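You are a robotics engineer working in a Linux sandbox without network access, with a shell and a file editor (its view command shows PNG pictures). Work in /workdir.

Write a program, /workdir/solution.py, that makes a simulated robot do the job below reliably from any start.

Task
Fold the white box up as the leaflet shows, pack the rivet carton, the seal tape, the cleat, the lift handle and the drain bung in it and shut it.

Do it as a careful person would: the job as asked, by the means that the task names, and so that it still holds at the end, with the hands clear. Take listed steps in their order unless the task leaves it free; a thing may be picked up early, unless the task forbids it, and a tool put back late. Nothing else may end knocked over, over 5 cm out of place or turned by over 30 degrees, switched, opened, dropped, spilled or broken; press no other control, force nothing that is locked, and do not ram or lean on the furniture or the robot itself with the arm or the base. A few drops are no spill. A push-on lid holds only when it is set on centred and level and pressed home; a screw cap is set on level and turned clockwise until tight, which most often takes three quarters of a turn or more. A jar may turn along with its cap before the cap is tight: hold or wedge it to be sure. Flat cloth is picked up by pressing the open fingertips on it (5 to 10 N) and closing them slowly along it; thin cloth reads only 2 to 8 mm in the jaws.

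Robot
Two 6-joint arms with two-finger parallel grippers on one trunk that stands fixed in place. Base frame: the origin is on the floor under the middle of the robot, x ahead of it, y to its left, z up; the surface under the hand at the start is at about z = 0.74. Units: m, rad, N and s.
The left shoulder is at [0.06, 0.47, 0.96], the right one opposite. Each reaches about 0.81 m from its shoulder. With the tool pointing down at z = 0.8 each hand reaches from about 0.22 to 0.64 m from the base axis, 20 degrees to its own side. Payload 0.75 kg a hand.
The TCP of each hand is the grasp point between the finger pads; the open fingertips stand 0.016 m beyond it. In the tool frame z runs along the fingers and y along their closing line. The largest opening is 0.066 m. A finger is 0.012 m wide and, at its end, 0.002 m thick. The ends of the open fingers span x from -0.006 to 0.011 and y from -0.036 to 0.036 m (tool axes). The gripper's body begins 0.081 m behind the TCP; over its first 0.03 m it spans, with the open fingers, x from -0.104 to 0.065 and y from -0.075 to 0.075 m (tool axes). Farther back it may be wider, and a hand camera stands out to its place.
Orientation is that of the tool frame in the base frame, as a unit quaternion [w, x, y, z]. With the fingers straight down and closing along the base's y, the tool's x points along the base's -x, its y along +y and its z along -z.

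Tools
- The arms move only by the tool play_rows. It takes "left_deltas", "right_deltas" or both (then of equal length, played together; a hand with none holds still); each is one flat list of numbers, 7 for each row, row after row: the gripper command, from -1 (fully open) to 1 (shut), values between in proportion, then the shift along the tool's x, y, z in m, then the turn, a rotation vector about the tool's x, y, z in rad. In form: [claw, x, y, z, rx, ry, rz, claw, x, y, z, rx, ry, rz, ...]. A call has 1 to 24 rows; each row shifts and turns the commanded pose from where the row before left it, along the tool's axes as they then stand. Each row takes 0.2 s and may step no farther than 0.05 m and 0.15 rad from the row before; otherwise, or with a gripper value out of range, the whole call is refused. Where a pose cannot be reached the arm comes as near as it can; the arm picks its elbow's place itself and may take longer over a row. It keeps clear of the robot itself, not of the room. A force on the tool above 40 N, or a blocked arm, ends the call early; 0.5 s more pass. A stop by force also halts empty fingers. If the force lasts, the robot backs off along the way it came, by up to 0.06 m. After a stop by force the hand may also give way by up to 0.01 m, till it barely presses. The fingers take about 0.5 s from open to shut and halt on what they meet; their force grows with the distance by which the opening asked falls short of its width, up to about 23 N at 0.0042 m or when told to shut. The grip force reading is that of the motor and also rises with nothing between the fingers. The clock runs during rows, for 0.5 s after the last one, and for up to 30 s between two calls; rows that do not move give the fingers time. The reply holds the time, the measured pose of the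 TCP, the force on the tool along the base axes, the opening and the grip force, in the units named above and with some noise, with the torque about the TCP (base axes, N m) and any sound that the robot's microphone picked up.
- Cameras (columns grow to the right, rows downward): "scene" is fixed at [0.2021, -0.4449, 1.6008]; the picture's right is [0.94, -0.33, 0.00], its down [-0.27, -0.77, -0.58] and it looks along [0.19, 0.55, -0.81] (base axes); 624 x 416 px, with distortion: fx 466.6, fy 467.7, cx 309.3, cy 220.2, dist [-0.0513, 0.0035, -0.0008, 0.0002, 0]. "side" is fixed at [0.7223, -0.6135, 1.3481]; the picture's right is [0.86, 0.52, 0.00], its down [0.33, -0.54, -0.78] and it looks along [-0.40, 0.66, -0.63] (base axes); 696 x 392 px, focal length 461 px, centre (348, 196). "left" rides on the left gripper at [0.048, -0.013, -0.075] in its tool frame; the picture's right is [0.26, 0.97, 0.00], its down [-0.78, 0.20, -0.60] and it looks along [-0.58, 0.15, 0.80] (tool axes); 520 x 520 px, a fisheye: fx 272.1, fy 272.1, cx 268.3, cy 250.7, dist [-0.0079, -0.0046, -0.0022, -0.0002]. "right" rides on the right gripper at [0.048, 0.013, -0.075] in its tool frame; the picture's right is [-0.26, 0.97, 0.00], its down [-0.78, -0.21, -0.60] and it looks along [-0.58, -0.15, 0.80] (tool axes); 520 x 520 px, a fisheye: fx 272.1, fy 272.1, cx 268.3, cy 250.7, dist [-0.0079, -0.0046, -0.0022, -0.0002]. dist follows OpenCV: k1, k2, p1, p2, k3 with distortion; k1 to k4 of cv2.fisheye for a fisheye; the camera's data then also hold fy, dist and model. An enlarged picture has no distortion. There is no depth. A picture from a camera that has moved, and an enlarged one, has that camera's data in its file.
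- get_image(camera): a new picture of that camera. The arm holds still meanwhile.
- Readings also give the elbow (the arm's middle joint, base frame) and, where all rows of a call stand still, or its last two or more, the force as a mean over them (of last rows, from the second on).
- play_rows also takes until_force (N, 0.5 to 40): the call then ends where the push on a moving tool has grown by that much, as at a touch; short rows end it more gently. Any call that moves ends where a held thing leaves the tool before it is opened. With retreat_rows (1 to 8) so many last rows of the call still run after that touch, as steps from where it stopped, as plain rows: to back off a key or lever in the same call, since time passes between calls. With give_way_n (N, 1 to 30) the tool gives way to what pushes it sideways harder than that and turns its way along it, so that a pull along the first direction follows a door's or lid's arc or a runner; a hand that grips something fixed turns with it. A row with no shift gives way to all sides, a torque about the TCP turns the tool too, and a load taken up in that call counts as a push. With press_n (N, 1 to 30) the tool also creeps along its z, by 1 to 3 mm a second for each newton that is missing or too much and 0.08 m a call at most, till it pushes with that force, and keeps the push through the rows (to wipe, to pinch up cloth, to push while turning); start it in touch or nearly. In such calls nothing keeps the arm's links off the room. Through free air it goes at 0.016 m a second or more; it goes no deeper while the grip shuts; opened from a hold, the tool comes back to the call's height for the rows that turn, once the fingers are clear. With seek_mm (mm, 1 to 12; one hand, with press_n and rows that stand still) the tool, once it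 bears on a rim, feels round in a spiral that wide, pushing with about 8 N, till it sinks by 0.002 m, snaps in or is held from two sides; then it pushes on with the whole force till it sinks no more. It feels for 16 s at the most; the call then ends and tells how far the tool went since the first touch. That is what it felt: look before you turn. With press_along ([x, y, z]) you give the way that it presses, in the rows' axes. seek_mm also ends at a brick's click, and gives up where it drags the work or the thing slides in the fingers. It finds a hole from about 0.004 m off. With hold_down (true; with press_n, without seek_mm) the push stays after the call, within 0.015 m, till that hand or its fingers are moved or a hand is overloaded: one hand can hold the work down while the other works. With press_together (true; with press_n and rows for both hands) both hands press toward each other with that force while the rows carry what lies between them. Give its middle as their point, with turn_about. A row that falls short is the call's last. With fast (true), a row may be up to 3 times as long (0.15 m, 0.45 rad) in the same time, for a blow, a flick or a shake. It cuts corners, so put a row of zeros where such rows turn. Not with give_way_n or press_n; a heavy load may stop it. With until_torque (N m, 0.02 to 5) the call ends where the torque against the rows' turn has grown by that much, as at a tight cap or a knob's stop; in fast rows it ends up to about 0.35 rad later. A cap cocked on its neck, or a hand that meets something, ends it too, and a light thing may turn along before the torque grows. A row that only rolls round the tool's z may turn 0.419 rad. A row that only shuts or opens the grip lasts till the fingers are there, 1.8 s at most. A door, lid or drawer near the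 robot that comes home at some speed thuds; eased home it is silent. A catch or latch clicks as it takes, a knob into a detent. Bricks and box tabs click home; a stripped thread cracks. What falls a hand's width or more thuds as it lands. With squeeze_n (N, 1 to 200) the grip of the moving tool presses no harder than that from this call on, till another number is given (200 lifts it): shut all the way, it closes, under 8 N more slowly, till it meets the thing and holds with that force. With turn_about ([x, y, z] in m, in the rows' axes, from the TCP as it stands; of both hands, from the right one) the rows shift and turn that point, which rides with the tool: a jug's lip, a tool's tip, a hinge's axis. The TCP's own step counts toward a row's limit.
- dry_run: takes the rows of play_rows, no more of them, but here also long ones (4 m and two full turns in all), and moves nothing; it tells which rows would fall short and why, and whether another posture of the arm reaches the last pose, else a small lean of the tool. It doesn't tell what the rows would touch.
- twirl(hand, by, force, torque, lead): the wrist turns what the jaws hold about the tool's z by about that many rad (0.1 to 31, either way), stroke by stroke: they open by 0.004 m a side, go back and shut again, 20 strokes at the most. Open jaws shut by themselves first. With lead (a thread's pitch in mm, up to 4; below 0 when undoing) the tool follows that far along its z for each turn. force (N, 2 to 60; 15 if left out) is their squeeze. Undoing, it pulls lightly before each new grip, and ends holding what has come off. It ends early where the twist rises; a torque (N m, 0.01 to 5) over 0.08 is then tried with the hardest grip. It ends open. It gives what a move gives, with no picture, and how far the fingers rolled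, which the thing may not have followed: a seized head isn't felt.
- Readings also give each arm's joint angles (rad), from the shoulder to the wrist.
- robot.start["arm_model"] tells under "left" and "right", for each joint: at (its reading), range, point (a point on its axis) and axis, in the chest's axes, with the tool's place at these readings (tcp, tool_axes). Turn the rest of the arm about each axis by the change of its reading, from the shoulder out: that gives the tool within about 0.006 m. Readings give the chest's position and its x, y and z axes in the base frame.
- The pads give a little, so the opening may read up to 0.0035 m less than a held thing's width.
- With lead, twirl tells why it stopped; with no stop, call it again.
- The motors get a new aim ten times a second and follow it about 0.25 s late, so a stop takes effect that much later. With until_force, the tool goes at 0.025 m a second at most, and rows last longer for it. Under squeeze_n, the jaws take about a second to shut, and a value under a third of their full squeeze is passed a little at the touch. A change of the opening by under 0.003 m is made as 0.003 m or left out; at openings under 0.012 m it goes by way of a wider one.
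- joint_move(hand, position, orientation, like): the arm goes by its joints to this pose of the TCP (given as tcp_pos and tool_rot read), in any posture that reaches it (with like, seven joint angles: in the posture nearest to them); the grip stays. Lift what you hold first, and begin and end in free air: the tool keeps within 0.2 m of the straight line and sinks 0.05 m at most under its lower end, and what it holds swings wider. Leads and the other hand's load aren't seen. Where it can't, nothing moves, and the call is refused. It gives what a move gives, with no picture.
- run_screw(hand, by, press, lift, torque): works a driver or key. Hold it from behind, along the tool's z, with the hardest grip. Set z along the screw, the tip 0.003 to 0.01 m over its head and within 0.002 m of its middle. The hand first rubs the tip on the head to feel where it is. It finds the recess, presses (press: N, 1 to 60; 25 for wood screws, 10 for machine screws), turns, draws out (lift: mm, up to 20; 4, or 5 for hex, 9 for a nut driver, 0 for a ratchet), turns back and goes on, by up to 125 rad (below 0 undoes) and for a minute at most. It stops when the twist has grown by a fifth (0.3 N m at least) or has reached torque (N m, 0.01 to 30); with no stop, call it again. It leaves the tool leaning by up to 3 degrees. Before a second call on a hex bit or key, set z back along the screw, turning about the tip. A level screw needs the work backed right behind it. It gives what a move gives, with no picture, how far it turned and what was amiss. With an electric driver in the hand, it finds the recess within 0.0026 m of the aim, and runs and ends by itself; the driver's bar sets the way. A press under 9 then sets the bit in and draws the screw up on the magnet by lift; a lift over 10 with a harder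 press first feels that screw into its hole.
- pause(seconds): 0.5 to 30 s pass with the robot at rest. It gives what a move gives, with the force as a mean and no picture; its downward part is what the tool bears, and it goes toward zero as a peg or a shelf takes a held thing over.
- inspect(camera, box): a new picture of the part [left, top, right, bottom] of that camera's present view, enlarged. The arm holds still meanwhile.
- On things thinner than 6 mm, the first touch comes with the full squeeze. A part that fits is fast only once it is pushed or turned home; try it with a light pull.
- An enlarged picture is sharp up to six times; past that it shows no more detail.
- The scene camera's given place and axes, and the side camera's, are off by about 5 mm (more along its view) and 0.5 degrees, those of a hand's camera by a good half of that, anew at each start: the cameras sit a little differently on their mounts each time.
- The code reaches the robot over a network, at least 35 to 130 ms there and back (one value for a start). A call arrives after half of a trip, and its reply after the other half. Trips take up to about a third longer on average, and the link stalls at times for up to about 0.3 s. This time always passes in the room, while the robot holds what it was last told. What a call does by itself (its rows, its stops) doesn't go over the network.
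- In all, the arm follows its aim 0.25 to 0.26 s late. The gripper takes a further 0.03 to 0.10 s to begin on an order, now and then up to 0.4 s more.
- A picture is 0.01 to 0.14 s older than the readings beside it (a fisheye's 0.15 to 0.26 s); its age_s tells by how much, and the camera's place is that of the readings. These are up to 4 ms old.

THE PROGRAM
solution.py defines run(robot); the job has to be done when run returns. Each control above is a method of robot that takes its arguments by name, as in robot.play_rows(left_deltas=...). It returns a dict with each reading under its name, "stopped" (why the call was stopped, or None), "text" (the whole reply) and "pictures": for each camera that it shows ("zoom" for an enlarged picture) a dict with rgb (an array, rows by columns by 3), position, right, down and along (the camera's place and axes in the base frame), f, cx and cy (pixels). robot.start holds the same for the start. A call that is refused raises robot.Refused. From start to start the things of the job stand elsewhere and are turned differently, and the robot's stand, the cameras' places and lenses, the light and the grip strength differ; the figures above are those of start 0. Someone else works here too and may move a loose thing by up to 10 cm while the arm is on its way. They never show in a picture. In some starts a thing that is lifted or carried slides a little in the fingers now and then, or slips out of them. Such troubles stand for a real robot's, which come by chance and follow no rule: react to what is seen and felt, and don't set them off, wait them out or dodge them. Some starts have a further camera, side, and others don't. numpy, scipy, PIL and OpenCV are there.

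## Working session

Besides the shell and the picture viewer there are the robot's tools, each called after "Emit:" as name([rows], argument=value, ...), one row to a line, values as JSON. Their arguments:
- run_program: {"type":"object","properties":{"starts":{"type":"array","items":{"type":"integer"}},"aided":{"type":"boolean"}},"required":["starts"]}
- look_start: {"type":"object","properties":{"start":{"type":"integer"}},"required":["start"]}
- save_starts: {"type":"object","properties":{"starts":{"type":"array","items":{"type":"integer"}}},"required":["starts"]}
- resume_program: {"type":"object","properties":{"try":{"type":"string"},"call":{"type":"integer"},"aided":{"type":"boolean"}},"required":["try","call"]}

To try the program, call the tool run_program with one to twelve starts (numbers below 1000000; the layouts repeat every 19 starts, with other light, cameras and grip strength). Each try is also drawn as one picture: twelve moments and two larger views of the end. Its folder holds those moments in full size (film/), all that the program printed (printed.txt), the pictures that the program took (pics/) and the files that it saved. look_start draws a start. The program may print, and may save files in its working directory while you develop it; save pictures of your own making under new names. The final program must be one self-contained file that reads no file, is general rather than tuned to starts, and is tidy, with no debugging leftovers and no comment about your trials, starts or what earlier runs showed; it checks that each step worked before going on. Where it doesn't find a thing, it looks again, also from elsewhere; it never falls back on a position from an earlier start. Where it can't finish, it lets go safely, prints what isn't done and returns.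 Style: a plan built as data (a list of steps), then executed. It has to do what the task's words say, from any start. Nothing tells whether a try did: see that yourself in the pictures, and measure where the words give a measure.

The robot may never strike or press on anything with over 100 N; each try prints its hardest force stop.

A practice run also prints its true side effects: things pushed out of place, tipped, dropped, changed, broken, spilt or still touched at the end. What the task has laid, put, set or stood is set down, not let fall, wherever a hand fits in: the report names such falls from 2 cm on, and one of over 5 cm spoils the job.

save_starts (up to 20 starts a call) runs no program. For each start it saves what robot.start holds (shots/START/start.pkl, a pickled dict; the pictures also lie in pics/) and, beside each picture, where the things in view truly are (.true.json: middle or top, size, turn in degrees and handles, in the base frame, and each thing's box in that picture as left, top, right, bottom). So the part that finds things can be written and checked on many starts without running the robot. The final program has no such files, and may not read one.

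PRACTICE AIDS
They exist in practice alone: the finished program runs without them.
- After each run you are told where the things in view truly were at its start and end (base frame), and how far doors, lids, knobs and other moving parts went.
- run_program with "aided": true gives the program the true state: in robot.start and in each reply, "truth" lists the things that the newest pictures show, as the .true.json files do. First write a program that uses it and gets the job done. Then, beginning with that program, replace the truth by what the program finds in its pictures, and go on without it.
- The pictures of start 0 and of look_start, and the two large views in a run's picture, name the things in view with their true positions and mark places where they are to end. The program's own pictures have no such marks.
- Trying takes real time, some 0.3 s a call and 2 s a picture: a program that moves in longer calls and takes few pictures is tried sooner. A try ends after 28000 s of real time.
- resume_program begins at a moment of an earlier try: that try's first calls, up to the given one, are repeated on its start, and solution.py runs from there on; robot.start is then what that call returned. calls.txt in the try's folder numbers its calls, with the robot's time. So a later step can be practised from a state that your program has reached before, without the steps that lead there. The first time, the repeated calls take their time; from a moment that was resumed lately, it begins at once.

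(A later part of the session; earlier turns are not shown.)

```bash
cd /workdir && cat dev/tips.py; python3 dev/tips.py 088_start214 304 306 307 308 309 310 311 | cut -c1-200; python3 dev/tips.py 088_start216 266 267 268 269 270 271| cut -c1-200; python3 dev/tips.py 088_start221 272 273 274 275 276 277| cut -c1-200; python3 dev/tips.py 088_start220 262 263 264 265 266 267| cut -c1-200; python3 dev/tips.py 088_start226 245 246 247 248 249 250| cut -c1-200
```

```text
import sys
exec(open('/workdir/dev/load.py').read())
j,L=load(sys.argv[1])
np.set_printoptions(precision=0,suppress=True)
for n in map(int,sys.argv[2:]):
    e=L.get(n); r=e.get('r',e)
    if 'left_tcp_pos' in r:
        j.rig.reply=r; print(n,*[f"{j.rig.tip(h)[:3,3]*1000} F{np.array(r[h+'_ft_force'])}" for h in HANDS])
304 [ 261.  420. 1053.] F[ 0. -1. -2.] [387.  30. 758.] F[-2. -5.  7.]
306 [ 261.  420. 1053.] F[-0. -0. -2.] [386.  28. 752.] F[4. 7. 4.]
307 [ 261.  420. 1053.] F[ 0. -2. -2.] [386.  28. 752.] F[3. 8. 4.]
308 [ 261.  420. 1053.] F[ 1. -1. -2.] [386.  28. 752.] F[3. 7. 4.]
309 [ 261.  420. 1053.] F[-0. -1. -2.] [386.  28. 751.] F[3. 7. 4.]
310 [ 261.  420. 1053.] F[ 0. -1. -1.] [386.  28. 751.] F[3. 7. 4.]
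311 [ 261.  420. 1053.] F[ 1. -1. -2.] [331.  26. 822.] F[ 2.  8. -2.]
266 [ 264.  416. 1058.] F[ 2. -2.  1.] [393.   4. 756.] F[3. 4. 7.]
267 [ 264.  416. 1058.] F[ 2. -1.  1.] [393.   4. 756.] F[3. 3. 8.]
268 [ 264.  416. 1058.] F[ 2. -2.  1.] [393.   4. 756.] F[2. 4. 7.]
269 [ 264.  416. 1058.] F[ 3. -1.  1.] [393.   4. 756.] F[3. 2. 7.]
270 [ 264.  416. 1058.] F[ 3. -1.  1.] [393.   4. 756.] F[2. 4. 7.]
271 [ 264.  416. 1058.] F[ 4. -1.  2.] [339.  12. 822.] F[ 2.  5. -3.]
272 [ 258.  420. 1057.] F[-1. -1. -2.] [392.  45. 755.] F[4. 6. 8.]
273 [ 258.  420. 1057.] F[-0. -1. -3.] [392.  45. 755.] F[3. 6. 8.]
274 [ 258.  420. 1057.] F[ 0.  0. -2.] [392.  45. 755.] F[3. 5. 8.]
275 [ 258.  420. 1057.] F[-0. -1. -2.] [392.  45. 755.] F[3. 6. 8.]
276 [ 258.  420. 1057.] F[ 0. -1. -2.] [391.  45. 755.] F[2. 6. 8.]
277 [ 258.  420. 1057.] F[ 0. -1. -2.] [339.  35. 822.] F[ 2.  7. -3.]
262 [ 263.  418. 1054.] F[ 2. -2.  0.] [417.  27. 756.] F[4. 7. 5.]
263 [ 263.  418. 1054.] F[ 2. -2.  0.] [417.  27. 755.] F[2. 4. 4.]
264 [ 263.  418. 1054.] F[ 2. -1.  1.] [417.  27. 755.] F[4. 7. 5.]
265 [ 263.  418. 1054.] F[ 2. -2. -0.] [416.  27. 755.] F[4. 7. 5.]
266 [ 263.  418. 1054.] F[ 2. -1.  0.] [416.  26. 754.] F[2. 3. 3.]
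267 [ 263.  418. 1054.] F[ 1. -1.  0.] [363.  23. 824.] F[ 3.  7. -2.]
245 [ 261.  417. 1053.] F[-1. -1. -3.] [356.  38. 756.] F[4. 9. 7.]
246 [ 261.  417. 1053.] F[-0. -1. -2.] [356.  37. 756.] F[3. 8. 7.]
247 [ 261.  417. 1053.] F[-1. -1. -2.] [356.  37. 755.] F[4. 7. 6.]
248 [ 261.  417. 1053.] F[-0. -1. -2.] [356.  37. 755.] F[2. 4. 5.]
249 [ 261.  417. 1053.] F[-0. -1. -3.] [354.  35. 751.] F[1. 4. 4.]
250 [ 261.  417. 1053.] F[ 0. -0. -2.] [300.  38. 819.] F[ 1.  7. -2.]
```

```bash
cd /workdir && cat > /tmp/g.py <<'E'
import sys
exec(open('/workdir/dev/load.py').read())
for run,a,b in [('088_start214',304,312),('088_start221',270,278),('088_start226',243,251),('088_start213',257,264),('079_start132',0,0)]:
    j,L=load(run)
    print(run)
    for n in range(a,b):
        e=L.get(n)
        if e and 'r' in e:
            r=e['r']; j.rig.reply=r
            print(' ',n, r['right_grip_width'], r['right_gripper_force'], round(j.rig.tip('right')[2,3]*1000,1), r['time'], 'click' in r['text'])
E
python3 /tmp/g.py; bash dev/f.sh job let_go take press hold lift; tail -30 runs/088_start214/printed.txt | cut -c1-250 | grep -i -E "tab|click|lock" 
```

```text
088_start214
  304 0.0105 28.2 758.3 581.7 False
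  306 0.0088 23.9 751.5 583.2 False
  307 0.0088 23.2 751.5 585.3 False
  308 0.0088 22.9 751.5 587.3 False
  309 0.0088 23.3 751.4 589.3 False
  310 0.0088 23.2 751.4 591.4 False
  311 0.0399 0.1 822.4 594.2 False
088_start221
  270 0.0118 28.5 756.0 496.1 False
  272 0.0088 20.1 755.2 497.5 False
  273 0.0088 20.3 755.2 499.4 False
  274 0.0088 19.7 755.2 501.4 False
  275 0.0088 20.6 755.1 503.3 False
  276 0.0088 20.4 755.1 505.3 False
  277 0.0403 0.0 822.0 508.0 False
088_start226
  243 0.0108 32.4 758.3 469.8 False
  245 0.0089 26.6 755.7 471.4 False
  246 0.0091 13.8 755.5 473.4 False
  247 0.0094 7.7 754.8 475.4 False
  248 0.0096 7.2 754.7 477.5 False
  249 0.0101 2.6 751.5 479.5 True
  250 0.0403 0.1 819.2 482.4 False
088_start213
  257 0.0116 32.9 755.4 477.7 False
  259 0.0087 24.7 754.5 479.1 False
  260 0.0088 14.4 754.2 481.1 False
  261 0.0094 7.4 753.7 483.1 False
  262 0.0094 6.3 753.3 485.0 True
  263 0.0095 4.1 753.2 487.0 False
079_start132
    def let_go(self, hand, gap, back=0.04):
        rig = self.rig
        here = rig.here(hand).but(gap=gap)
        rig.move(rest=1, **{hand: [here] * 3 + [rig.past_deck(hand, backed(here, k * back)) for k in (0.5, 1)]})
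    def take(self, hand, goal, gap, thick=BOARD):
        """Come in with open jaws and shut them on board of that thickness."""
        self.rig.move(speed=0.07, **{hand: goal.but(gap=gap)})
        require(np.linalg.norm(self.rig.miss(hand)) < 0.009, "the fingers met something")
        self.rig.settle(hand, 0.002, tries=2)
        self.rig.move(rest=2, **{hand: goal})
        require(0.3 * thick < self.rig.gap(hand) < thick + 0.003, "the fingers missed the board")
    def press(self, **goals):
        for h, goal in goals.items():
            self.go(h, goal, 0.012)
            self.rig.settle(h, 0.002, tries=2)
        self.rig.move(speed=0.04, **goals)
    def hold(self, goal):
        if np.linalg.norm(goal.p - self.rig.goal["right"].p) > 0.012:
            self.press(right=goal)
    def lift(self, *hands, by=0.05):
        self.rig.move(rest=1, **{h: [self.rig.here(h), self.rig.here(h).but(UP * by)] for h in hands})
```

```bash
cd /workdir && cat > /tmp/g.py <<'E'
import sys,re,glob,pickle,os
for d in sorted(glob.glob('runs/088*')+glob.glob('runs/079*')+glob.glob('runs/076*')+glob.glob('runs/08[0-7]*')):
    m=re.search(r'^(\d+) shut \|',open(d+'/out.txt').read(),re.M)
    if not m: continue
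    a=int(m.group(1)); L={e['n']:e for e in pickle.load(open(d+'/log.pkl','rb'))}
    print(d[5:], *[f"{e['r']['right_grip_width']*1000:.1f}/{e['r']['right_gripper_force']:.0f}{'C' if 'click' in e['r']['text'] else ''}" for n in range(a,a+9) if (e:=L.get(n)) and 'r' in e])
E
python3 /tmp/g.py; sed -n '304,308p' runs/088_start214/calls.txt | cut -c1-400
```

```text
076_start107 39.1/30 55.0/0 65.9/0 65.9/0 65.9/0
076_start148 9.5/32 8.8/31 9.1/14 9.4/8 9.6/7 9.8/4 40.1/0
076_start206 11.6/31 8.6/33 8.9/14 9.2/8 9.2/6 9.6/4 39.6/0
076_start23 9.7/31 8.8/27 9.0/15 9.5/8 9.5/6 9.7/4 40.3/0
076_start44 10.3/26 8.9/22 9.1/13 9.4/9 9.7/6 10.0/3 39.6/0
076_start65 9.9/30 8.7/26 9.1/15 9.5/8 9.5/7 9.9/4C 39.5/0
079_start112 30.6/28 46.4/0 66.0/0 66.0/0 66.0/0
079_start132 12.2/22 9.2/15 9.2/12 9.6/7 9.9/5 10.2/3 39.6/0
079_start2 9.5/33 8.6/33 9.0/15 9.5/8 9.5/7 9.9/4 39.8/0
079_start28 9.5/32 8.7/30 9.1/14 9.5/8 9.5/6 9.9/4C 39.5/0
079_start49 9.9/22 8.8/19 9.0/12 9.2/8 9.7/6C 9.9/3 39.8/0
079_start70 9.8/31 8.9/28 9.1/14 9.6/8 9.6/7 9.8/4 39.8/0
079_start90 9.6/33 8.7/30 9.0/15 9.3/8 9.6/7 9.9/4 39.9/0
083_start112 12.1/31 8.6/32 9.0/14 9.5/8 9.5/7 9.7/4 39.8/0
088_start213 11.6/33 8.7/25 8.8/14 9.4/7 9.4/6C 9.5/4 39.9/0
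088_start214 10.5/28 8.8/24 8.8/23 8.8/23 8.8/23 8.8/23 39.9/0
088_start216 10.7/28 8.6/22 8.6/22 8.6/21 8.6/21 8.6/22 40.0/0
088_start218 11.7/31 8.4/33 9.0/15 9.3/8 9.3/8 9.6/4C 39.6/0
088_start220 11.2/33 8.7/26 9.1/14 9.3/8 9.5/6 9.9/4 39.5/0C
088_start221 11.8/28 8.8/20 8.8/20 8.8/20 8.8/21 8.8/20 40.3/0
088_start226 10.8/32 8.9/27 9.1/14 9.4/8 9.6/7 10.1/3C 40.3/0
088_start227 11.3/33 8.6/34 9.0/15 9.4/8 9.4/6C 9.7/4 39.8/0
304 581.7 s play_rows
305 581.8 s inspect
306 583.2 s play_rows
307 585.3 s play_rows
308 587.3 s play_rows
```

```bash
cd /workdir && cp solution.py /tmp/sol_keep.py && cat > solution.py <<'E'
def run(robot):
    def go(tag, **k):
        r = robot.play_rows(**k)
        print(tag, r['right_grip_width'], r['right_gripper_force'], r['left_gripper_force'], r['time'], [l for l in r['text'].split('\n') if not l.startswith(('time', 'left_', 'right_', 'chest', 'left joints', 'right joints'))])
    go('zero12', squeeze_n=12, right_deltas=[1,0,0,0,0,0,0]*5)
    go('move12', squeeze_n=12, right_deltas=[1,0,0,0.0002,0,0,0]*5)
    go('claw.98', squeeze_n=12, right_deltas=[.98,0,0,0,0,0,0]*5)
    go('claw1', squeeze_n=12, right_deltas=[1,0,0,0,0,0,0]*5)
    go('claw.9', squeeze_n=10, right_deltas=[.9,0,0,0,0,0,0]*5)
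    go('claw1', squeeze_n=8, right_deltas=[1,0,0,0,0,0,0]*5)
    go('claw1', squeeze_n=5, right_deltas=[1,0,0,0,0,0,0]*5)
    go('claw1', squeeze_n=3, right_deltas=[1,0,0,0,0,0,0]*5)
E
ls runs/088_start214 | head -3; head -3 runs/088_start214/calls.txt
```

```text
calls.txt
film
film.png
1 2.4 s play_rows
2 2.5 s get_image
3 2.7 s get_image
```

Emit:
resume_program(try="088_start214", call=306, aided=true)

```text
start 214: the program ran to its end; ended at 596 s after 8 calls; force stops 0; side effects: kit box front is still touched; kit box inner is still touched; picture: runs/089_start214/film.png
truly, at the start (base frame, m): white box middle [0.388, 0.143, 0.741], turned -21.0 degrees; rivet carton middle [0.361, -0.146, 0.75], turned 108.0 degrees; white box inside top [0.388, 0.144, 0.743], turned -21.0 degrees; seal tape middle [0.649, -0.194, 0.749], turned -98.0 degrees; cleat middle [0.511, -0.297, 0.749], turned 33.0 degrees; lift handle middle [0.499, -0.056, 0.75], turned 178.0 degrees; drain bung middle [0.539, -0.183, 0.75], turned 31.0 degrees; white box front wall middle [0.352, 0.048, 0.741], turned to -0.0 degrees (shut 90.0, open 0.0); white box left side middle [0.27, 0.187, 0.741], turned to 0.0 degrees (shut 90.0, open 0.0); white box wall top middle [0.342, 0.022, 0.741], turned to -0.0 degrees (shut 90.0, open 0.0); white box left front ear middle [0.234, 0.091, 0.741], turned to -0.0 degrees (shut 90.0, open 0.0); white box inner wall middle [0.333, -0.004, 0.741], turned to -0.0 degrees (shut 90.0, open 0.0); white box back wall middle [0.423, 0.237, 0.741], turned to -0.0 degrees (shut 90.0, open 0.0); white box left back ear middle [0.305, 0.281, 0.741], turned to 0.0 degrees (shut 90.0, open 0.0); white box right side middle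 [0.506, 0.098, 0.741], turned to 0.0 degrees (shut 90.0, open 0.0); white box right front ear middle [0.47, 0.002, 0.741], turned to -0.0 degrees (shut 90.0, open 0.0)
truly, at the end (base frame, m): white box middle [0.379, 0.099, 0.741], turned 8.0 degrees; rivet carton middle [0.361, -0.146, 0.75], turned 108.0 degrees; white box inside top [0.379, 0.101, 0.743], turned 8.0 degrees; seal tape middle [0.649, -0.194, 0.749], turned -98.0 degrees; cleat middle [0.511, -0.297, 0.749], turned 33.0 degrees; lift handle middle [0.499, -0.056, 0.75], turned 178.0 degrees; drain bung middle [0.539, -0.183, 0.75], turned 31.0 degrees; white box inner wall middle [0.389, 0.03, 0.768], turned to 108.8 degrees (shut 90.0, open 0.0); white box front wall middle [0.389, 0.024, 0.766], turned to 90.4 degrees (shut 90.0, open 0.0); white box wall top middle [0.389, 0.027, 0.792], turned to 71.4 degrees (shut 90.0, open 0.0); white box left front ear middle [0.317, 0.017, 0.766], turned to 89.9 degrees (shut 90.0, open 0.0); white box right front ear middle [0.461, 0.036, 0.766], turned to 89.9 degrees (shut 90.0, open 0.0); white box left side middle [0.278, 0.086, 0.766], turned to 89.6 degrees (shut 90.0, open 0.0); white box right side middle [0.48, 0.113, 0.766], turned to 90.0 degrees (shut 90.0, open 0.0); white box left back ear middle [0.296, 0.164, 0.766], turned to 85.9 degrees (shut 90.0, open 0.0); white box right back ear middle [0.442, 0.184, 0.766], turned to 84.7 degrees (shut 90.0, open 0.0)
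truly, parts that move: white box front wall turns from 90 (shut) to 0 (open) degrees: -0 at the start, -1.5 to 90.5 on the way, 90.4 at the end; white box left side turns from 90 (shut) to 0 (open) degrees: 0 at the start, 0 to 148.7 on the way, 89.6 at the end; white box wall top turns from 90 (shut) to 0 (open) degrees: -0 at the start, -0.3 to 97.3 on the way, 71.4 at the end; white box left front ear turns from 90 (shut) to 0 (open) degrees: -0 at the start, -28.6 to 153.9 on the way, 89.9 at the end; white box inner wall turns from 90 (shut) to 0 (open) degrees: -0 at the start, -0 to 109.6 on the way, 108.8 at the end; white box back wall turns from 90 (shut) to 0 (open) degrees: -0 at the start, -1.1 to 4.6 on the way, 0 at the end; white box left back ear turns from 90 (shut) to 0 (open) degrees: 0 at the start, -28.9 to 154.8 on the way, 85.9 at the end; white box right side turns from 90 (shut) to 0 (open) degrees: 0 at the start, 0 to 154.5 on the way, 90 at the end
zero12 0.0088 23.1 0.0 584.9 []
move12 0.0088 23.0 0.0 586.6 []
claw.98 0.0088 23.6 0.1 588.2 []
claw1 0.0088 23.7 0.0 589.8 []
claw.9 0.0088 23.2 0.0 591.4 []
claw1 0.0088 23.7 0.0 593.0 []
claw1 0.0088 22.9 0.1 594.7 []
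claw1 0.0088 23.2 0.0 596.3 []
```

```bash
cd /workdir && cat > solution.py <<'E'
def run(robot):
    def go(tag, **k):
        r = robot.play_rows(**k)
        print(tag, k['squeeze_n'], r['right_grip_width'], r['right_gripper_force'], r['time'], [l for l in r['text'].split('\n') if not l.startswith(('time', 'left_', 'right_', 'chest', 'left joints', 'right joints'))])
    go('tilt+', squeeze_n=12, right_deltas=[1,0,0,0,0.015,0,0]*4+[1,0,0,0,0,0,0]*3)
    go('tilt-', squeeze_n=11, right_deltas=[1,0,0,0,-0.03,0,0]*4+[1,0,0,0,0,0,0]*3)
    go('tilt0', squeeze_n=200, right_deltas=[1,0,0,0,0.015,0,0]*4+[1,0,0,0,0,0,0]*3)
    go('again', squeeze_n=12, right_deltas=[1,0,0,0,0,0,0]*6)
    go('open', squeeze_n=200, right_deltas=[.5,0,0,0,0,0,0]*5)
    for s in (20, 12, 8, 5, 3, 2, 1):
        go('claw1', squeeze_n=s, right_deltas=[1,0,0,0,0,0,0]*6)
E
```

```text
(no output)
```

Emit:
resume_program(try="088_start214", call=306, aided=true)

```text
start 214: the program ran to its end; ended at 606 s after 12 calls; force stops 0; side effects: kit box front is still touched; kit box inner is still touched; kit box left side is still touched; picture: runs/090_start214/film.png
truly, at the start (base frame, m): white box middle [0.388, 0.143, 0.741], turned -21.0 degrees; rivet carton middle [0.361, -0.146, 0.75], turned 108.0 degrees; white box inside top [0.388, 0.144, 0.743], turned -21.0 degrees; seal tape middle [0.649, -0.194, 0.749], turned -98.0 degrees; cleat middle [0.511, -0.297, 0.749], turned 33.0 degrees; lift handle middle [0.499, -0.056, 0.75], turned 178.0 degrees; drain bung middle [0.539, -0.183, 0.75], turned 31.0 degrees; white box front wall middle [0.352, 0.048, 0.741], turned to -0.0 degrees (shut 90.0, open 0.0); white box left side middle [0.27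, 0.187, 0.741], turned to 0.0 degrees (shut 90.0, open 0.0); white box wall top middle [0.342, 0.022, 0.741], turned to -0.0 degrees (shut 90.0, open 0.0); white box left front ear middle [0.234, 0.091, 0.741], turned to -0.0 degrees (shut 90.0, open 0.0); white box inner wall middle [0.333, -0.004, 0.741], turned to -0.0 degrees (shut 90.0, open 0.0); white box back wall middle [0.423, 0.237, 0.741], turned to -0.0 degrees (shut 90.0, open 0.0); white box left back ear middle [0.305, 0.281, 0.741], turned to 0.0 degrees (shut 90.0, open 0.0); white box right side middle [0.506, 0.098, 0.741], turned to 0.0 degrees (shut 90.0, open 0.0); white box right front ear middle [0.47, 0.002, 0.741], turned to -0.0 degrees (shut 90.0, open 0.0)
truly, at the end (base frame, m): white box middle [0.378, 0.093, 0.742], turned 7.0 degrees; rivet carton middle [0.361, -0.146, 0.75], turned 108.0 degrees; white box inside top [0.378, 0.095, 0.743], turned 7.0 degrees; seal tape middle [0.649, -0.194, 0.749], turned -98.0 degrees; cleat middle [0.511, -0.297, 0.749], turned 33.0 degrees; lift handle middle [0.499, -0.056, 0.75], turned 178.0 degrees; drain bung middle [0.539, -0.183, 0.75], turned 31.0 degrees; white box front wall middle [0.388, 0.018, 0.766], turned to 90.5 degrees (shut 90.0, open 0.0); white box inner wall middle [0.387, 0.024, 0.768], turned to 101.3 degrees (shut 90.0, open 0.0); white box wall top middle [0.387, 0.021, 0.791], turned to 79.1 degrees (shut 90.0, open 0.0); white box left front ear middle [0.315, 0.012, 0.766], turned to 90.0 degrees (shut 90.0, open 0.0); white box left side middle [0.277, 0.081, 0.766], turned to 89.4 degrees (shut 90.0, open 0.0); white box right side middle [0.479, 0.106, 0.766], turned to 90.0 degrees (shut 90.0, open 0.0);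 white box left back ear middle [0.295, 0.159, 0.766], turned to 85.9 degrees (shut 90.0, open 0.0); white box right back ear middle [0.442, 0.178, 0.766], turned to 84.6 degrees (shut 90.0, open 0.0); white box back wall middle [0.366, 0.194, 0.741], turned to 0.0 degrees (shut 90.0, open 0.0)
truly, parts that move: white box front wall turns from 90 (shut) to 0 (open) degrees: -0 at the start, -0 to 90.5 on the way, 90.5 at the end; white box left side turns from 90 (shut) to 0 (open) degrees: 0 at the start, 0 to 89.7 on the way, 89.4 at the end; white box wall top turns from 90 (shut) to 0 (open) degrees: -0 at the start, -0 to 79.1 on the way, 79.1 at the end; white box left front ear turns from 90 (shut) to 0 (open) degrees: -0 at the start, -0 to 90 on the way, 90 at the end; white box inner wall turns from 90 (shut) to 0 (open) degrees: -0 at the start, -0 to 109.3 on the way, 101.3 at the end; white box back wall turns from 90 (shut) to 0 (open) degrees: -0 at the start, -0 to -0 on the way, 0 at the end; white box left back ear turns from 90 (shut) to 0 (open) degrees: 0 at the start, 0 to 85.9 on the way, 85.9 at the end; white box right side turns from 90 (shut) to 0 (open) degrees: 0 at the start, 0 to 90 on the way, 90 at the end
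tilt+ 12 0.0099 14.6 585.3 []
tilt- 11 0.009 10.0 587.3 []
tilt0 200 0.0086 32.9 589.3 []
again 12 0.009 14.7 591.1 []
open 200 0.0162 0.0 592.9 []
claw1 20 0.009 21.4 595.1 []
claw1 12 0.009 21.4 597.0 []
claw1 8 0.009 21.3 598.8 []
claw1 5 0.009 21.2 600.5 []
claw1 3 0.009 20.9 602.4 []
claw1 2 0.009 21.4 604.2 []
claw1 1 0.009 21.5 606.0 []
```

```bash
cd /workdir && cat dev/ed.py; bash dev/f.sh job go go_alone park find_box stand_back watch; sed -n '/^SIDE\|^FRONT\|^PLAN/,$p' dev/job.py | tail -32
```

```text
def ed(name,*pairs):
    p=f'/workdir/dev/{name}.py'; s=open(p).read()
    for a,b in zip(pairs[::2],pairs[1::2]):
        if a not in s: print('MISSING in',name,':',a[:70])
        s=s.replace(a,b)
    open(p,'w').write(s)
def put(name,text):
    """replace (or append) the functions / methods given in text, by name"""
    import re
    p=f'/workdir/dev/{name}.py'; s=open(p).read()
    text=text.strip('\n'); ind=re.match(r' *',text).group()
    last=None
    for blk in re.split(rf'\n+(?={ind}(?:def|class) )',text):
        head=re.match(rf'{ind}(def|class) \w+',blk).group()
        m=re.search(rf'^{head}\b.*?(?=\n+ {{0,{len(ind)}}}[^ \n]|\n*\Z)',s,re.S|re.M)
        if m: s=s[:m.start()]+blk+s[m.end():]; last=m.start()+len(blk)
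        elif last: blk=('\n\n' if ind else '\n\n\n')+blk; s=s[:last]+blk+s[last:]; last+=len(blk)
        else: s=s.rstrip('\n')+('\n\n' if ind else '\n\n\n')+blk+'\n'
    open(p,'w').write(s)
def cut(name,*fns):
    import re
    p=f'/workdir/dev/{name}.py'; s=open(p).read()
    for fn in fns:
        ind=re.search(rf'^( *)(def|class) {fn}\b',s,re.M).group(1)
        s=re.sub(rf'^{ind}(def|class) {fn}\b.*?(\n+(?= {{0,{len(ind)}}}[^ \n])|\Z)','',s,count=1,flags=re.S|re.M)
    open(p,'w').write(s)
    def go(self, hand, goal, above=0.0):
        """Travel to a place in free air; the other hand gives way if it is idle."""
        rig, other = self.rig, self.rig.goal[OTHER[hand]]
        if other.gap > 0.02 and not other.push.any() and rig.rooms(**rig.goal | {hand: goal})["the other arm"] < 0.02:
            rig.travel(OTHER[hand], PARK[OTHER[hand]], box_balls(self.box))
        rig.travel(hand, goal.but(UP * above, push=(0, 0, 0)), box_balls(self.box))
    def go_alone(self, hand, goal):
        self.park(OTHER[hand])
        self.go(hand, goal)
    def park(self, *hands):
        for h in hands or HANDS:
            if np.linalg.norm(self.rig.goal[h].p - PARK[h].p) > 0.01:
                self.go(h, PARK[h])
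    def find_box(self, creases):
        """Look for the box with both hands, from one side after another."""
        loose = {name: (-30 if "ear" in name else -4, 100) for name in creases}
        for heading in (0, 50, -50):
            x, y = np.clip(self.box.t[:2, 3], (0.3, 0.05), (0.42, 0.3))
            self.tour("left", [((x, y + 0.1, 0.25), 15, -60, 150 + heading)])
            self.tour("right", [((x, y - 0.22, 0.2), 30, 70, 250 + heading)])
            with contextlib.suppress(Trouble):
                return self.watch(*HANDS, shift=0.13, loose=loose)
        raise Trouble("the box was not found")
    def stand_back(self):
        """Set down what is held, let go and take the hands away."""
        rig = self.rig
        for h in HANDS:
            with contextlib.suppress(Trouble):
                if h in self.taken_at:
                    back = self.taken_at.pop(h).but(gap=0)
                    above = rig.goal[h].but(UP * max(back.p[2] + CARRY - rig.goal[h].p[2], 0))
                    rig.move(squeeze=7, **{h: [above] + rig.way(h, above, back.but(UP * CARRY)) + [back]})
            with contextlib.suppress(Trouble):
                if np.linalg.norm(rig.goal[h].p - PARK[h].p) > 0.01:
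                    self.let_go(h, min(rig.gap(h) + 0.016, OPEN), 0.06)
        if self.box:
            self.box = pitched(self.box, 0)
            self.park()
    def watch(self, *hands, shift=0.012, loose=None):
        """Fit the box to new pictures from the fixed cameras and these hands."""
        box, views = self.box.copy(), self.pictures(hands, shift)
        matched, sought = locate(box, views, shift, loose or {})
        compare(box, views, matched, sought, loose)
        require(matched.sum() > max(60, 0.3 * sought.sum()), "the box is not seen where it should be")
        self.box = box
FRONT, LID = ["front", "top", "inner"], ["back", "lid", "flap"]
# Each step: what it is, how it is done and with what, and the creases that it may have moved if it fails.
PLAN = [
    ("find the blank and the things", Job.survey, (), []),
    *[(f"fold the {SIDES[s]} side up", Job.fold_side, (s,), [SIDES[s], ear_name(s, -1), ear_name(s, 1)]) for s in (1, -1)],
    *[(f"fold the {ear_name(*ear)} in", Job.fold_ear, ear, [ear_name(*ear)]) for ear in ((-1, 1), (1, 1), (1, -1), (-1, -1))],
    ("raise the front wall", Job.raise_front, (), ["front"]),
    ("roll the inner wall over", Job.roll_front, (), FRONT),
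    ("press the tabs home", Job.lock_front, (), FRONT),
    ("lift the lid off the table", Job.stand_lid, (), ["back"]),
    *[(f"{verb} the {SIDES[s]} wing", step, (s,), ["back", SIDES[s] + " wing"])
      for s in (1, -1) for verb, step in (("fold", Job.fold_wing), ("crease", Job.crease_wing))],
    ("fold the flap", Job.fold_flap, (), LID),
    ("bring the tray near the things", Job.ready_tray, (), []),
    *[(f"pack the {entry[0]}", Job.pack, entry[:1], []) for entry in THINGS],
    ("shut the lid", Job.shut_box, (), LID),
    ("take the hands away", Job.park, (), []),
]
```

```bash
cd /workdir && cat > /tmp/e.py <<'E'
exec(open('/workdir/dev/ed.py').read())
put('job','''
    def roll_front(self):
        """Lead the inner wall over the top and pinch the double wall shut."""
        rig = self.rig
        if self.box["front"] < 80:
            self.make_room(lambda box: [{"left": floor_pin(box), "right": roll_path(box)[:1] + roll_path(box)[1::5]},
                                        {"right": [wall_pinch(box, 5, 15, 30), wall_pinch(box, -12, 35, 36)]}])
            self.press(left=floor_pin(self.box))
            self.go("right", roll_path(self.box)[0])
            self.watch("left")
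            rig.move(speed=0.05, right=roll_path(self.box))
            self.box = self.box.copy({"front": 52, "top": 56, "inner": 36})
            rig.move(right=rig.goal["right"].but(push=(0, 0, 0)))
            rig.settle("right", 0.002, (0, 0, 1), 2)
            show("rolled", "right"), peek(0, -60, 0.13)
            self.lift("left", by=0.1)
            self.park("left")
            rig.move(right=wall_pinch(self.box, 5, 15, 32).but(0.005 * UP))
            self.pinch_front()
        require(self.box["front"] > 80, "the front wall sprang back")
        self.box = self.box.copy(ROLLED)

    def pinch_front(self):
        """Shut the jaws on the double wall and ease off while bearing down, so that the tabs find their slots."""
        rig = self.rig
        rig.move(right=wall_pinch(self.box, -12, 35, 34))
        rig.settle("right", 0.003, tries=2)
        show("tilted", "right"), peek(0, -60, 0.13)
        rig.move(rest=5, right=wall_pinch(self.box, -12, 35, 0))
        show("shut", "right"), peek(0, -60, 0.13)
        require(rig.gap("right") < 0.016, "the double wall did not shut")
        rocking = [wall_pinch(self.box, tilt, 35, 0).but(push=-8 * UP) for tilt in (-3, -1, -1, -3, -5, -7, -8, -7, -5)]
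        rig.move(rest=2, right=rocking[-1])
        for squeeze in (12, 8, 5, 3):
            rig.move(rest=6, squeeze=squeeze, right=rocking[-1])
            if rig.reply["right_gripper_force"] > squeeze + 4:
                rig.move(rest=3, squeeze=squeeze, right=rocking)
                print("    rocked", squeeze, rig.reply["right_gripper_force"])
        self.box = self.box.copy(ROLLED)
        self.let_go("right", 0.04, 0.09)
        self.watch("right", shift=0.02, loose={"front": (30, 95)})

    def lock_front(self):
        """Press the wall's top till both tabs have clicked, and then press it level."""
        def press_ridge(u, force):
            self.park("right")
            self.press(**self.rig.roomiest({"left": ridge_press(self.box, u, tilt, force)} for tilt in (4, 12, 20)))
            show("ridge", "left"), peek(0, -60, 0.13)

        self.roll_front()
        for press in ((0, 9), (-55, 14), (50, 14), (0, 24)):
            if self.rig.clicks < 2:
                press_ridge(*press)
        if self.rig.clicks < 2:
            self.go_alone("right", wall_pinch(self.box, -12, 35, 34).but(0.07 * UP))
            self.pinch_front()
            press_ridge(0, 14)
        require(self.rig.clicks >= 2, "the tabs did not click")
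        press_ridge(0, 19)
        self.box.lock()
        self.park("left")
''')
ed('job','''FRONT, LID = ["front", "top", "inner"], ["back", "lid", "flap"]
''','''FRONT, LID = list(ROLLED), ["back", "lid", "flap"]
''')
E
python3 /tmp/e.py; head -12 dev/job.py; bash dev/f.sh moves at lean backed pin
```

```text
# ---------------------------------------------------------------- the job
PARK = {"left": Goal([0.26, 0.42, 1.05], DOWN, OPEN), "right": Goal([0.27, -0.40, 1.03], DOWN, OPEN)}
# Where the hands look from: place, lean, its heading, the camera's side. First round the blank, then over the table.
ROUND_BLANK = {
    "left": [((0, 0.10, 0.20), 0, 0, 180), ((0, 0.12, 0.15), 30, -60, 110), ((0.04, 0.04, 0.14), 30, 20, 120),
             ((0, 0, 0.14), 10, -45, 60), ((-0.05, 0.04, 0.14), 30, -140, 100), ((0, -0.02, 0.18), 10, 120, 220)],
    "right": [((0, -0.24, 0.20), 5, 90, 230), ((0, -0.16, 0.14), 35, 70, 270), ((0.05, -0.20, 0.13), 35, 10, 240),
              ((0, -0.12, 0.13), 50, 70, 150), ((-0.05, -0.18, 0.13), 35, 140, 300), ((0, -0.24, 0.12), 10, 60, 280)]}
OVER_TABLE = {
    "left": [((0.46, 0.08, 0.17), 10, -45, 140)],
def at(box, place, z, camera, gap, push=(0, 0, 0), finger=None):
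    """A goal in the box's axes (mm); with finger, the place is that of the fingertip lying towards that heading."""
    turn, r = rz(box.yaw), aim(z, x=level(camera) if np.isscalar(camera) else camera)
    p = np.array(place, float)
    if finger is not None:
        p -= np.sign(r[:, 1] @ level(finger)) * gap / 2 * r[:, 1]
    return Goal([*box.t[:2, 3], TABLE] + turn @ p / 1000, turn @ r, gap / 1000, turn @ push)
def lean(degrees, heading):
    """The fingers' direction: down, and leaning so far towards that heading (degrees)."""
    a, b = np.radians([degrees, heading])
    return np.array([np.sin(a) * np.cos(b), np.sin(a) * np.sin(b), -np.cos(a)])
def backed(goal, distance, gap=None):
    """The goal drawn back along the fingers."""
    return goal.but(-distance * goal.r[:, 2], gap=goal.gap if gap is None else gap, push=(0, 0, 0))
def pin(box, u, v, tilt, heading, force=10, gap=50, camera=180):
    """Both fingertips press the board to the table."""
    return resting(at(box, (u, v, 3), lean(tilt, heading), heading + camera, gap), force)
```

```bash
cd /workdir && cat > /tmp/e.py <<'E'
exec(open('/workdir/dev/ed.py').read())
ed('job','''# Where the hands look from:''','''ROLLED = {"front": 90, "top": 81, "inner": 99}
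# Where the hands look from:''')
E
python3 /tmp/e.py; sed -i 's/^UNTIL, TRIES = .*/UNTIL, TRIES = 10, 2/' dev/all.py; python3 dev/mk.py all 088_start214 314; cat dev/mk.py
```

```text
import sys,base64,glob
exp=sys.argv[1]; st=''
if len(sys.argv)>2: st=base64.b64encode(open(sorted(glob.glob(f'runs/{sys.argv[2]}*/snap_{sys.argv[3]}.pkl'))[0],'rb').read()).decode()
parts=open('dev/parts.txt').read().split()
src=''.join(open(f'dev/{n}.py').read() for n in parts+['devtools',exp])+f'\nSTATE = "{st}"\n'
compile(src,'s','exec'); open('solution.py','w').write(src)
```

Emit:
resume_program(try="088_start214", call=314, aided=true)

```text
start 214: the program ran to its end; ended at 674 s after 49 calls; force stops 0; side effects: none; picture: runs/091_start214/film.png
truly, at the start (base frame, m): white box middle [0.388, 0.143, 0.741], turned -21.0 degrees; rivet carton middle [0.361, -0.146, 0.75], turned 108.0 degrees; white box inside top [0.388, 0.144, 0.743], turned -21.0 degrees; seal tape middle [0.649, -0.194, 0.749], turned -98.0 degrees; cleat middle [0.511, -0.297, 0.749], turned 33.0 degrees; lift handle middle [0.499, -0.056, 0.75], turned 178.0 degrees; drain bung middle [0.539, -0.183, 0.75], turned 31.0 degrees; white box front wall middle [0.352, 0.048, 0.741], turned to -0.0 degrees (shut 90.0, open 0.0); white box left side middle [0.27, 0.187, 0.741], turned to 0.0 degrees (shut 90.0, open 0.0); white box wall top middle [0.342, 0.022, 0.741], turned to -0.0 degrees (shut 90.0, open 0.0); white box left front ear middle [0.234, 0.091, 0.741], turned to -0.0 degrees (shut 90.0, open 0.0); white box inner wall middle [0.333, -0.004, 0.741], turned to -0.0 degrees (shut 90.0, open 0.0); white box back wall middle [0.423, 0.237, 0.741], turned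 to -0.0 degrees (shut 90.0, open 0.0); white box left back ear middle [0.305, 0.281, 0.741], turned to 0.0 degrees (shut 90.0, open 0.0); white box right side middle [0.506, 0.098, 0.741], turned to 0.0 degrees (shut 90.0, open 0.0); white box right front ear middle [0.47, 0.002, 0.741], turned to -0.0 degrees (shut 90.0, open 0.0)
truly, at the end (base frame, m): white box middle [0.372, 0.101, 0.742], turned 9.0 degrees; rivet carton middle [0.361, -0.146, 0.75], turned 108.0 degrees; white box inside top [0.372, 0.102, 0.743], turned 9.0 degrees; seal tape middle [0.649, -0.194, 0.749], turned -98.0 degrees; cleat middle [0.511, -0.297, 0.749], turned 33.0 degrees; lift handle middle [0.499, -0.056, 0.75], turned 178.0 degrees; drain bung middle [0.539, -0.183, 0.75], turned 31.0 degrees; lamp rocker middle [0.42, -0.38, 0.759], turned -87.0 degrees; lamp rocker middle [0.42, -0.436, 0.759], turned -94.0 degrees; lamp rocker middle [0.42, -0.492, 0.759], turned -88.0 degrees; white box lid flap middle [0.326, 0.386, 0.742], turned to 0.1 degrees (shut 90.0, open 0.0); horn rocker middle [0.42, -0.548, 0.759], turned -92.0 degrees; white box left lid wing middle [0.226, 0.28, 0.742], turned to 0.3 degrees (shut 90.0, open 0.0); white box lid middle [0.34, 0.295, 0.741], turned to 0.0 degrees (shut 90.0, open 0.0); voltmeter middle [0.505, -0.395, 0.754], turned -86.0 degrees; power outlet barrel middle [0.505, -0.47, 0.76], turned -90.0 degrees
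truly, parts that move: white box front wall turns from 90 (shut) to 0 (open) degrees: -0 at the start, -0 to 90.5 on the way, 89.4 at the end; white box left side turns from 90 (shut) to 0 (open) degrees: 0 at the start, 0 to 89.6 on the way, 89.2 at the end; white box wall top turns from 90 (shut) to 0 (open) degrees: -0 at the start, -0 to 89.6 on the way, 89.6 at the end; white box left front ear turns from 90 (shut) to 0 (open) degrees: -0 at the start, -0 to 89.9 on the way, 89.6 at the end; white box inner wall turns from 90 (shut) to 0 (open) degrees: -0 at the start, -0 to 112 on the way, 89.5 at the end; white box back wall turns from 90 (shut) to 0 (open) degrees: -0 at the start, -1 to 4 on the way, -0.2 at the end; white box left back ear turns from 90 (shut) to 0 (open) degrees: 0 at the start, 0 to 85.9 on the way, 85.7 at the end; white box right side turns from 90 (shut) to 0 (open) degrees: 0 at the start, 0 to 90 on the way, 89.9 at the end
```

```bash
cd /workdir && W=150 bash dev/p.sh 091; bash dev/f.sh job fold_side start_side wedge_side raise_side;  bash dev/f.sh moves ear_pinch ear_roll resting
```

```text
318 ridge | l [1.4 -69.4 54.3] e[1.4 0.6 1. ] F[-2.8 1.8 13.7] g39.3
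pic 319 off[0 -2]-0 tilt 1 far=90 fbe=85 ffe=90 front=90 inner=108 nbe=86 near=90 nfe=90 top=70
323 ridge | l [-55.2 -65.6 53.8] e[-0.2 4.4 0.4] F[-1.6 3.8 16.2] g39.7
pic 324 off[0 -2]-0 tilt 1
328 ridge | l [48.3 -69.7 54.4] e[-1.7 0.3 1. ] F[-3.1 4.5 18.5] g39.5
pic 329 off[-1 -1]-0
333 ridge | l [-1.2 -69.9 54.2] e[-1.2 0.1 0.8] F[0.7 -1.4 28.9] g39.5
pic 334 off[-1 0]-0 tilt 3
340 tilted | r [-1. -77.6 10.9] e[2. -4. -2.] F[4.6 6.6 -2.8] g34.0
pic 341 off[-2 0]-0
342 shut | r [0. -73.9 20.1] e[3. -0.3 7.2] F[3. 4.5 1. ] g9.5
pic 343 off[-2 -3]-0 tilt 4 back=4 inner=112
seen 352 445/624 front~90 off[-2 -2]-1 back=-0 front=90 inner=102 nfe=90(82) top=77
!! call 356 ['heard: click, click'] None
356 ridge | l [1.2 -67.7 52.8] e[1.2 2.3 -0.6] F[-2.8 2.1 17.4] g39.5
pic 357 off[-2 -2]-1 inner=96 top=83
360 ridge | l [-2.3 -68.6 52.1] e[-2.3 1.4 -1.3] F[-0.7 -0.4 21.4] g39.5
pic 361 off[-2 -2]-1 tilt 2 inner=90 top=90
== 363 press the tabs home
== 363 end
    def fold_side(self, s):
        if self.box[SIDES[s]] < 3:
            self.start_side(s)
        if self.box[SIDES[s]] < 14:
            self.wedge_side(s)
        if self.box[SIDES[s]] < 82:
            self.raise_side(s)
    def start_side(self, s):
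        """Pinch the side's front ear by its edges and roll it up, so that the side stays off the table."""
        rig, name = self.rig, SIDES[s]
        self.make_room(lambda box: [{"left": [ear_pinch(box, s, 106, -143, 50, 0)] + ear_roll(box, s, (25, 48))},
                                    side_hands(box, s)], rising=name)
        self.park("right")
        self.go("left", ear_pinch(self.box, s, 106, -143, 50, 0), 0.014)
        self.watch("left")
        box = self.box
        rig.move(speed=0.03, left=[ear_pinch(box, s, u, -143, 50, 0) for u in (106, 100.8)])
        rig.settle("left", 0.001, (1, 0, 1))
        for force in (0, 5):
            rig.move(speed=0.03, left=ear_pinch(box, s, 101.3, -129.5, 50, force))
        rig.move(speed=0.06, rest=3, left=[ear_pinch(box, s, 104).but(gap=0.028)] * 2 + ear_roll(box, s, [5], 8)
                 + ear_roll(box, s, (12, 24, 36, 48), 17))
        show("roll", "left"), peek(r=0, cams=["left"])
        rig.move(speed=0.06, rest=1, left=ear_roll(box, s, [38], 10) + ear_roll(box, s, [28])
                 + [ear_roll(box, s, [22])[0].but(gap=0.048)])
        self.box[name] = 20
        self.go("left", side_push(self.box, s, 20, 20), 0.05)
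        self.watch("left", shift=0.045, loose={name: (0, 40)})
        require(self.box[name] > 1, "the side did not come off the table")
    def wedge_side(self, s):
        """Bend the side up far enough for an upright finger to push it."""
        rig, name, start = self.rig, SIDES[s], self.box[SIDES[s]]
        self.make_room(lambda box: [{"left": [side_wedge(box, s, start, 8), side_wedge(box, s, 50)], "right": front_pins(box)[0]}])
        box = self.box
        self.press(left=side_wedge(box, s, start, 8, 0, -2), right=front_pins(box)[0])
        rig.move(speed=0.03, rest=3, left=[side_wedge(box, s, start, 0, 9, -2)]
                 + [side_wedge(box, s, a, 0, 10, 4) for a in np.linspace(start, 52, 5)])
        show("wedge"), peek(r=0, cams=["left"])
        rig.move(left=[side_wedge(box, s, 25), side_wedge(box, s, 25, 25)])
        self.box[name] = 22
        self.lift("left")
        self.watch("left", shift=0.025, loose={name: (0, 40)})
        require(self.box[name] > 12, "the side did not bend up")
    def raise_side(self, s):
        """Push the side over, well past upright, so that it springs back to upright."""
        rig, name, start = self.rig, SIDES[s], min(self.box[SIDES[s]], 80)
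        self.make_room(lambda box: [side_hands(box, s)], rising=name)
        self.go("left", side_push(self.box, s, start, 12), 0.04)
        self.hold(front_pins(self.box)[0])
        rig.move(speed=0.07, left=[side_push(self.box, s, start, 12)]
                 + [side_push(self.box, s, a) for a in np.linspace(start, 155, 10)])
        for angle in range(159, 176, 4):
            u, _, z = self.local("left")
            if np.degrees(np.arctan2(z - 3.3, abs(u) - 68.5)) < 147:
                rig.move(rest=2, left=side_push(self.box, s, angle))
        rig.wait(2)
        show("over", "left"), peek()
        rig.move(speed=0.08, left=[side_push(self.box, s, a, 4) for a in (125, 105, 86)] + [side_push(self.box, s, 70, 10)])
        self.box[name] = 87
        self.lift("left", by=0.07)
        self.watch("left", loose={name: (10, 120), ear_name(s, -1): (-50, 10), ear_name(s, 1): (-50, 10)})
        require(self.box[name] > 80, "the side does not stay up")
def ear_pinch(box, s, u=105.2, v=-130.5, gap=36, force=5):
    """The jaws across the end of a flat front ear, the inner finger at u, in the slit beside it."""
    return at(box, (s * (u + gap / 2), v, 0 if force else 1), -UP, 90, gap, -force * UP)
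def ear_roll(box, s, angles, force=5):
    """The pinched ear turns its side up. The inner finger leans on the table, which adds to the squeeze."""
    return [swung(box, SIDES[s], ear_pinch(box, s), a).but(gap=0.028, push=rz(box.yaw) @ [-0.4 * s, 0, -1] * force)
            for a in angles]
def resting(goal, force):
    """The goal raised so that the fingertips' lowest corner is at its height, pressing down."""
    drop = 0.0055 * abs(goal.r[2, 0]) + (goal.gap / 2 + 0.002) * abs(goal.r[2, 1])
    return goal.but(UP * drop, push=-UP * force)
```

```bash
cd /workdir && W=170 bash dev/p.sh 088_start209 | head -32; for d in runs/088* runs/079*; do echo "${d#runs/}: $(grep -A1 -E '^[0-9]+ roll ' $d/out.txt | grep -v '^--' | sed -E 's/ +/ /g; s/roll \| l//; s/pic [0-9]+//' | tr -d '\n' | cut -c1-330)"; done
```

```text
thing 40 rivet carton 0.79 off[-2 -1]-1 tilt 0
thing 40 seal tape 0.69 off[-3 0]86 tilt 0
thing 40 cleat 0.81 off[-3 -1]0 tilt 0
thing 40 lift handle 0.86 off[-1 -1]0 tilt 0
thing 40 drain bung 0.90 off[-2 0]0 tilt 11
== 40 find the blank and the things
place -22 > 5 [295. 173. 5.] ['7 left joints@0', '7 right joints@0']
seen 53 994/1154 off[1 0]0
seen 59 747/859 off[0 0]0
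67 roll | l [106.9 -133.6 13.8] e[-10.2 -3.1 -2.9] F[-2. 4.7 27. ] g25.5
pic 68 off[-3 6]0
seen 74 948/1112 far~-0 off[1 -1]-0 far=0
TROUBLE 74 fold the far side up - the side did not come off the table ['fold_side', 'start_side']
pic 75 off[1 -1]-0
seen 85 1425/1584 far~-1 ffe~1 fbe~0 off[-1 -1]-0 fbe=0 ffe=0
seen 90 757/869 off[-1 -1]-0 near=0(-4)
98 roll | l [111.7 -134.4 13.7] e[-5.4 -3.9 -2.9] F[1.6 0.3 23.7] g25.2
pic 99 off[-1 3]1
seen 105 952/1090 far~-0 off[1 0]0 far=0
TROUBLE 105 fold the far side up - the side did not come off the table ['fold_side', 'start_side']
pic 106 off[1 0]0
seen 116 1407/1551 far~-1 ffe~1 fbe~0 off[-1 0]0 fbe=0 ffe=0
seen 121 734/844 off[-1 0]0 near=0(-6)
129 roll | l [108.1 -135. 13.6] e[-9.1 -4.5 -3. ] F[-1.3 3.8 27.4] g25.2
pic 130 off[-4 6]0
seen 136 885/1041 far~-0 off[1 -1]0 far=0
TROUBLE 136 fold the far side up - the side did not come off the table ['fold_side', 'start_side']
pic 137 off[1 -1]0
seen 147 1363/1499 far~-1 ffe~1 fbe~0 off[-1 -1]-0 fbe=0 ffe=0
place 1 > 6 [295. 206. 2.] ['12 left joints@0', '6 right joints@0']
seen 160 1005/1158 off[0 0]-0
seen 166 698/810 off[-1 0]-0 near=0(-7)
088_start209: 67  [ 106.9 -133.6 13.8] e[-10.2 -3.1 -2.9] F[-2. 4.7 27. ] g25.5  off[-3 6]098  [ 111.7 -134.4 13.7] e[-5.4 -3.9 -2.9] F[ 1.6 0.3 23.7] g25.2  off[-1 3]1129  [ 108.1 -135. 13.6] e[-9.1 -4.5 -3. ] F[-1.3 3.8 27.4] g25.2  off[-4 6]0174  [ 107. -139.4 12.7] e[-10.1 -8.9 -3.9] F[ 0.1 1. 27.3] g24.9  off[-4 2]-0220  [ 110.1 -132.6 1
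088_start213: 64  [ 109.1 -125.7 10.6] e[-8.1 4.8 -6. ] F[-4.8 9.4 24.6] g25.7  off[-19 -2]5 tilt 1 far=18108  [-113.7 -132.9 13.8] e[ 3.5 -2.4 -2.9] F[-11.2 7.5 24.6] g34.7  off[ 13 -13]-4 near=46
088_start214: 74  [ 111.1 -126. 12. ] e[-6.1 4.5 -4.6] F[ 1.6 1.2 19.7] g26.0  off[-38 -33]18101  [ 116.7 -126.8 13.8] e[-0.5 3.7 -2.9] F[ 0.1 6.9 25.8] g34.2  off[-16 -7]5 far=46146  [-109.9 -133.6 14. ] e[ 7.3 -3.1 -2.6] F[-11.2 4.2 24.8] g34.4  off[ 20 -11]-5 tilt 1 near=45
088_start216: 64  [ 115.5 -128.3 14. ] e[-1.6 2.2 -2.6] F[ 0.4 6.1 24.7] g34.2  off[-19 -9]7 far=45109  [-114.6 -134.3 14.3] e[ 2.6 -3.8 -2.3] F[-9.9 7. 25.2] g34.2  off[ 16 -16]-6 near=45
088_start218: 85  [ 113.1 -129.7 14. ] e[-4. 0.8 -2.6] F[-7. 8.7 31.6] g33.9  off[-17 -6]7 far=45129  [-112. -133.2 14.4] e[ 5.1 -2.7 -2.2] F[-11.2 10.2 28.7] g34.5  off[20 -7]-4 near=46
088_start220: 76  [ 109.5 -128.8 13.1] e[-7.6 1.7 -3.5] F[-5.6 5.4 26.8] g32.7  off[-33 -18]10 far=44124  [-110.3 -136.1 13.3] e[ 6.9 -5.6 -3.4] F[-9.3 5.1 23.4] g34.6  off[12 -9]-3 near=44
088_start221: 61  [ 113.3 -127.3 13.6] e[-3.8 3.2 -3. ] F[-7.3 7.4 28.9] g34.3  off[-24 -10]6 far=45106  [-111.8 -132.7 13.8] e[ 5.4 -2.2 -2.8] F[-14.3 5.1 26.2] g35.0  off[ 8 -10]-2 near=45
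088_start226: 64  [ 114.6 -126.1 14.1] e[-2.6 4.4 -2.5] F[ 0.2 6.5 25.5] g34.3  off[-17 -5]6 far=45110  [-112.5 -133.7 14.1] e[ 4.7 -3.2 -2.5] F[-9.7 6.6 25.2] g34.6  off[ 16 -11]-5 near=45
088_start227: 63  [ 116.5 -126.7 12. ] e[-0.6 3.8 -4.6] F[ 1.9 2.6 22.5] g25.4  off[ 1 13]291  [ 117.3 -126.1 14.4] e[ 0.1 4.4 -2.3] F[-0.7 8.1 27.3] g34.3  off[-14 -2]6 far=46133  [-113. -134. 14.4] e[ 4.2 -3.5 -2.2] F[-11.5 8.2 25.7] g34.7  off[13 -4]-4 tilt 1 near=46
079_start112: 63  [ 116.3 -128.7 14.4] e[-0.8 1.8 -2.2] F[ 1.9 3.3 23.5] g34.5  off[-19 -7]5 far=46109  [-112. -134.5 14. ] e[ 5.1 -4. -2.7] F[-9.9 7.4 25.7] g34.5  off[ 13 -13]-4 near=45
079_start132: 63  [ 113.9 -127.7 13.9] e[-3.2 2.8 -2.7] F[-1.9 8.9 26.8] g33.7  off[-16 0]4 far=45108  [-113.6 -133.1 14.3] e[ 3.6 -2.6 -2.3] F[-11.7 9.5 26.3] g34.7  off[11 -5]-3 near=44
079_start2: 84  [ 112. -126.4 11.9] e[-5.1 4.1 -4.7] F[-5.8 6.1 26.1] g27.5  off[-25 -15]11 tilt 1 far=18132  [-113.1 -134.3 13.4] e[ 4. -3.8 -3.2] F[-9.2 6.1 24.6] g33.4  off[ 25 -22]-9 near=44
079_start28: 96  [ 112.1 -126.7 14. ] e[-5. 3.8 -2.6] F[-4.6 7.6 29.9] g33.8  off[-17 -9]8 far=45139  [-113.5 -133. 14.6] e[ 3.7 -2.5 -2.1] F[-10.9 7.9 26.7] g34.2  off[19 -8]-3 near=45
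079_start49: 85  [ 107.9 -127.1 10.1] e[-9.2 3.4 -6.5] F[-3.2 4.4 24.7] g24.0  off[-26 -11]8 far=15134  [-111.1 -135.6 13.7] e[ 6. -5.1 -2.9] F[-11.1 5.6 24.7] g34.1  off[ 14 -13]-4 near=44
079_start70: 76  [ 110.1 -129.6 13.7] e[-7.1 0.9 -2.9] F[-5.1 5.2 26.1] g32.9  off[-29 -13]9 far=45121  [-113.8 -134.4 14. ] e[ 3.3 -3.9 -2.6] F[-8.8 6.7 24. ] g33.8  off[ 19 -14]-8 near=45
079_start90: 63  [ 111.5 -125.9 14.1] e[-5.6 4.6 -2.5] F[-5.3 5.5 28.9] g32.4  off[-28 -16]10 far=43108  [-112.6 -135. 13.8] e[ 4.6 -4.5 -2.9] F[-8.6 6.6 24.6] g33.0  off[ 24 -26]-11 near=45
```

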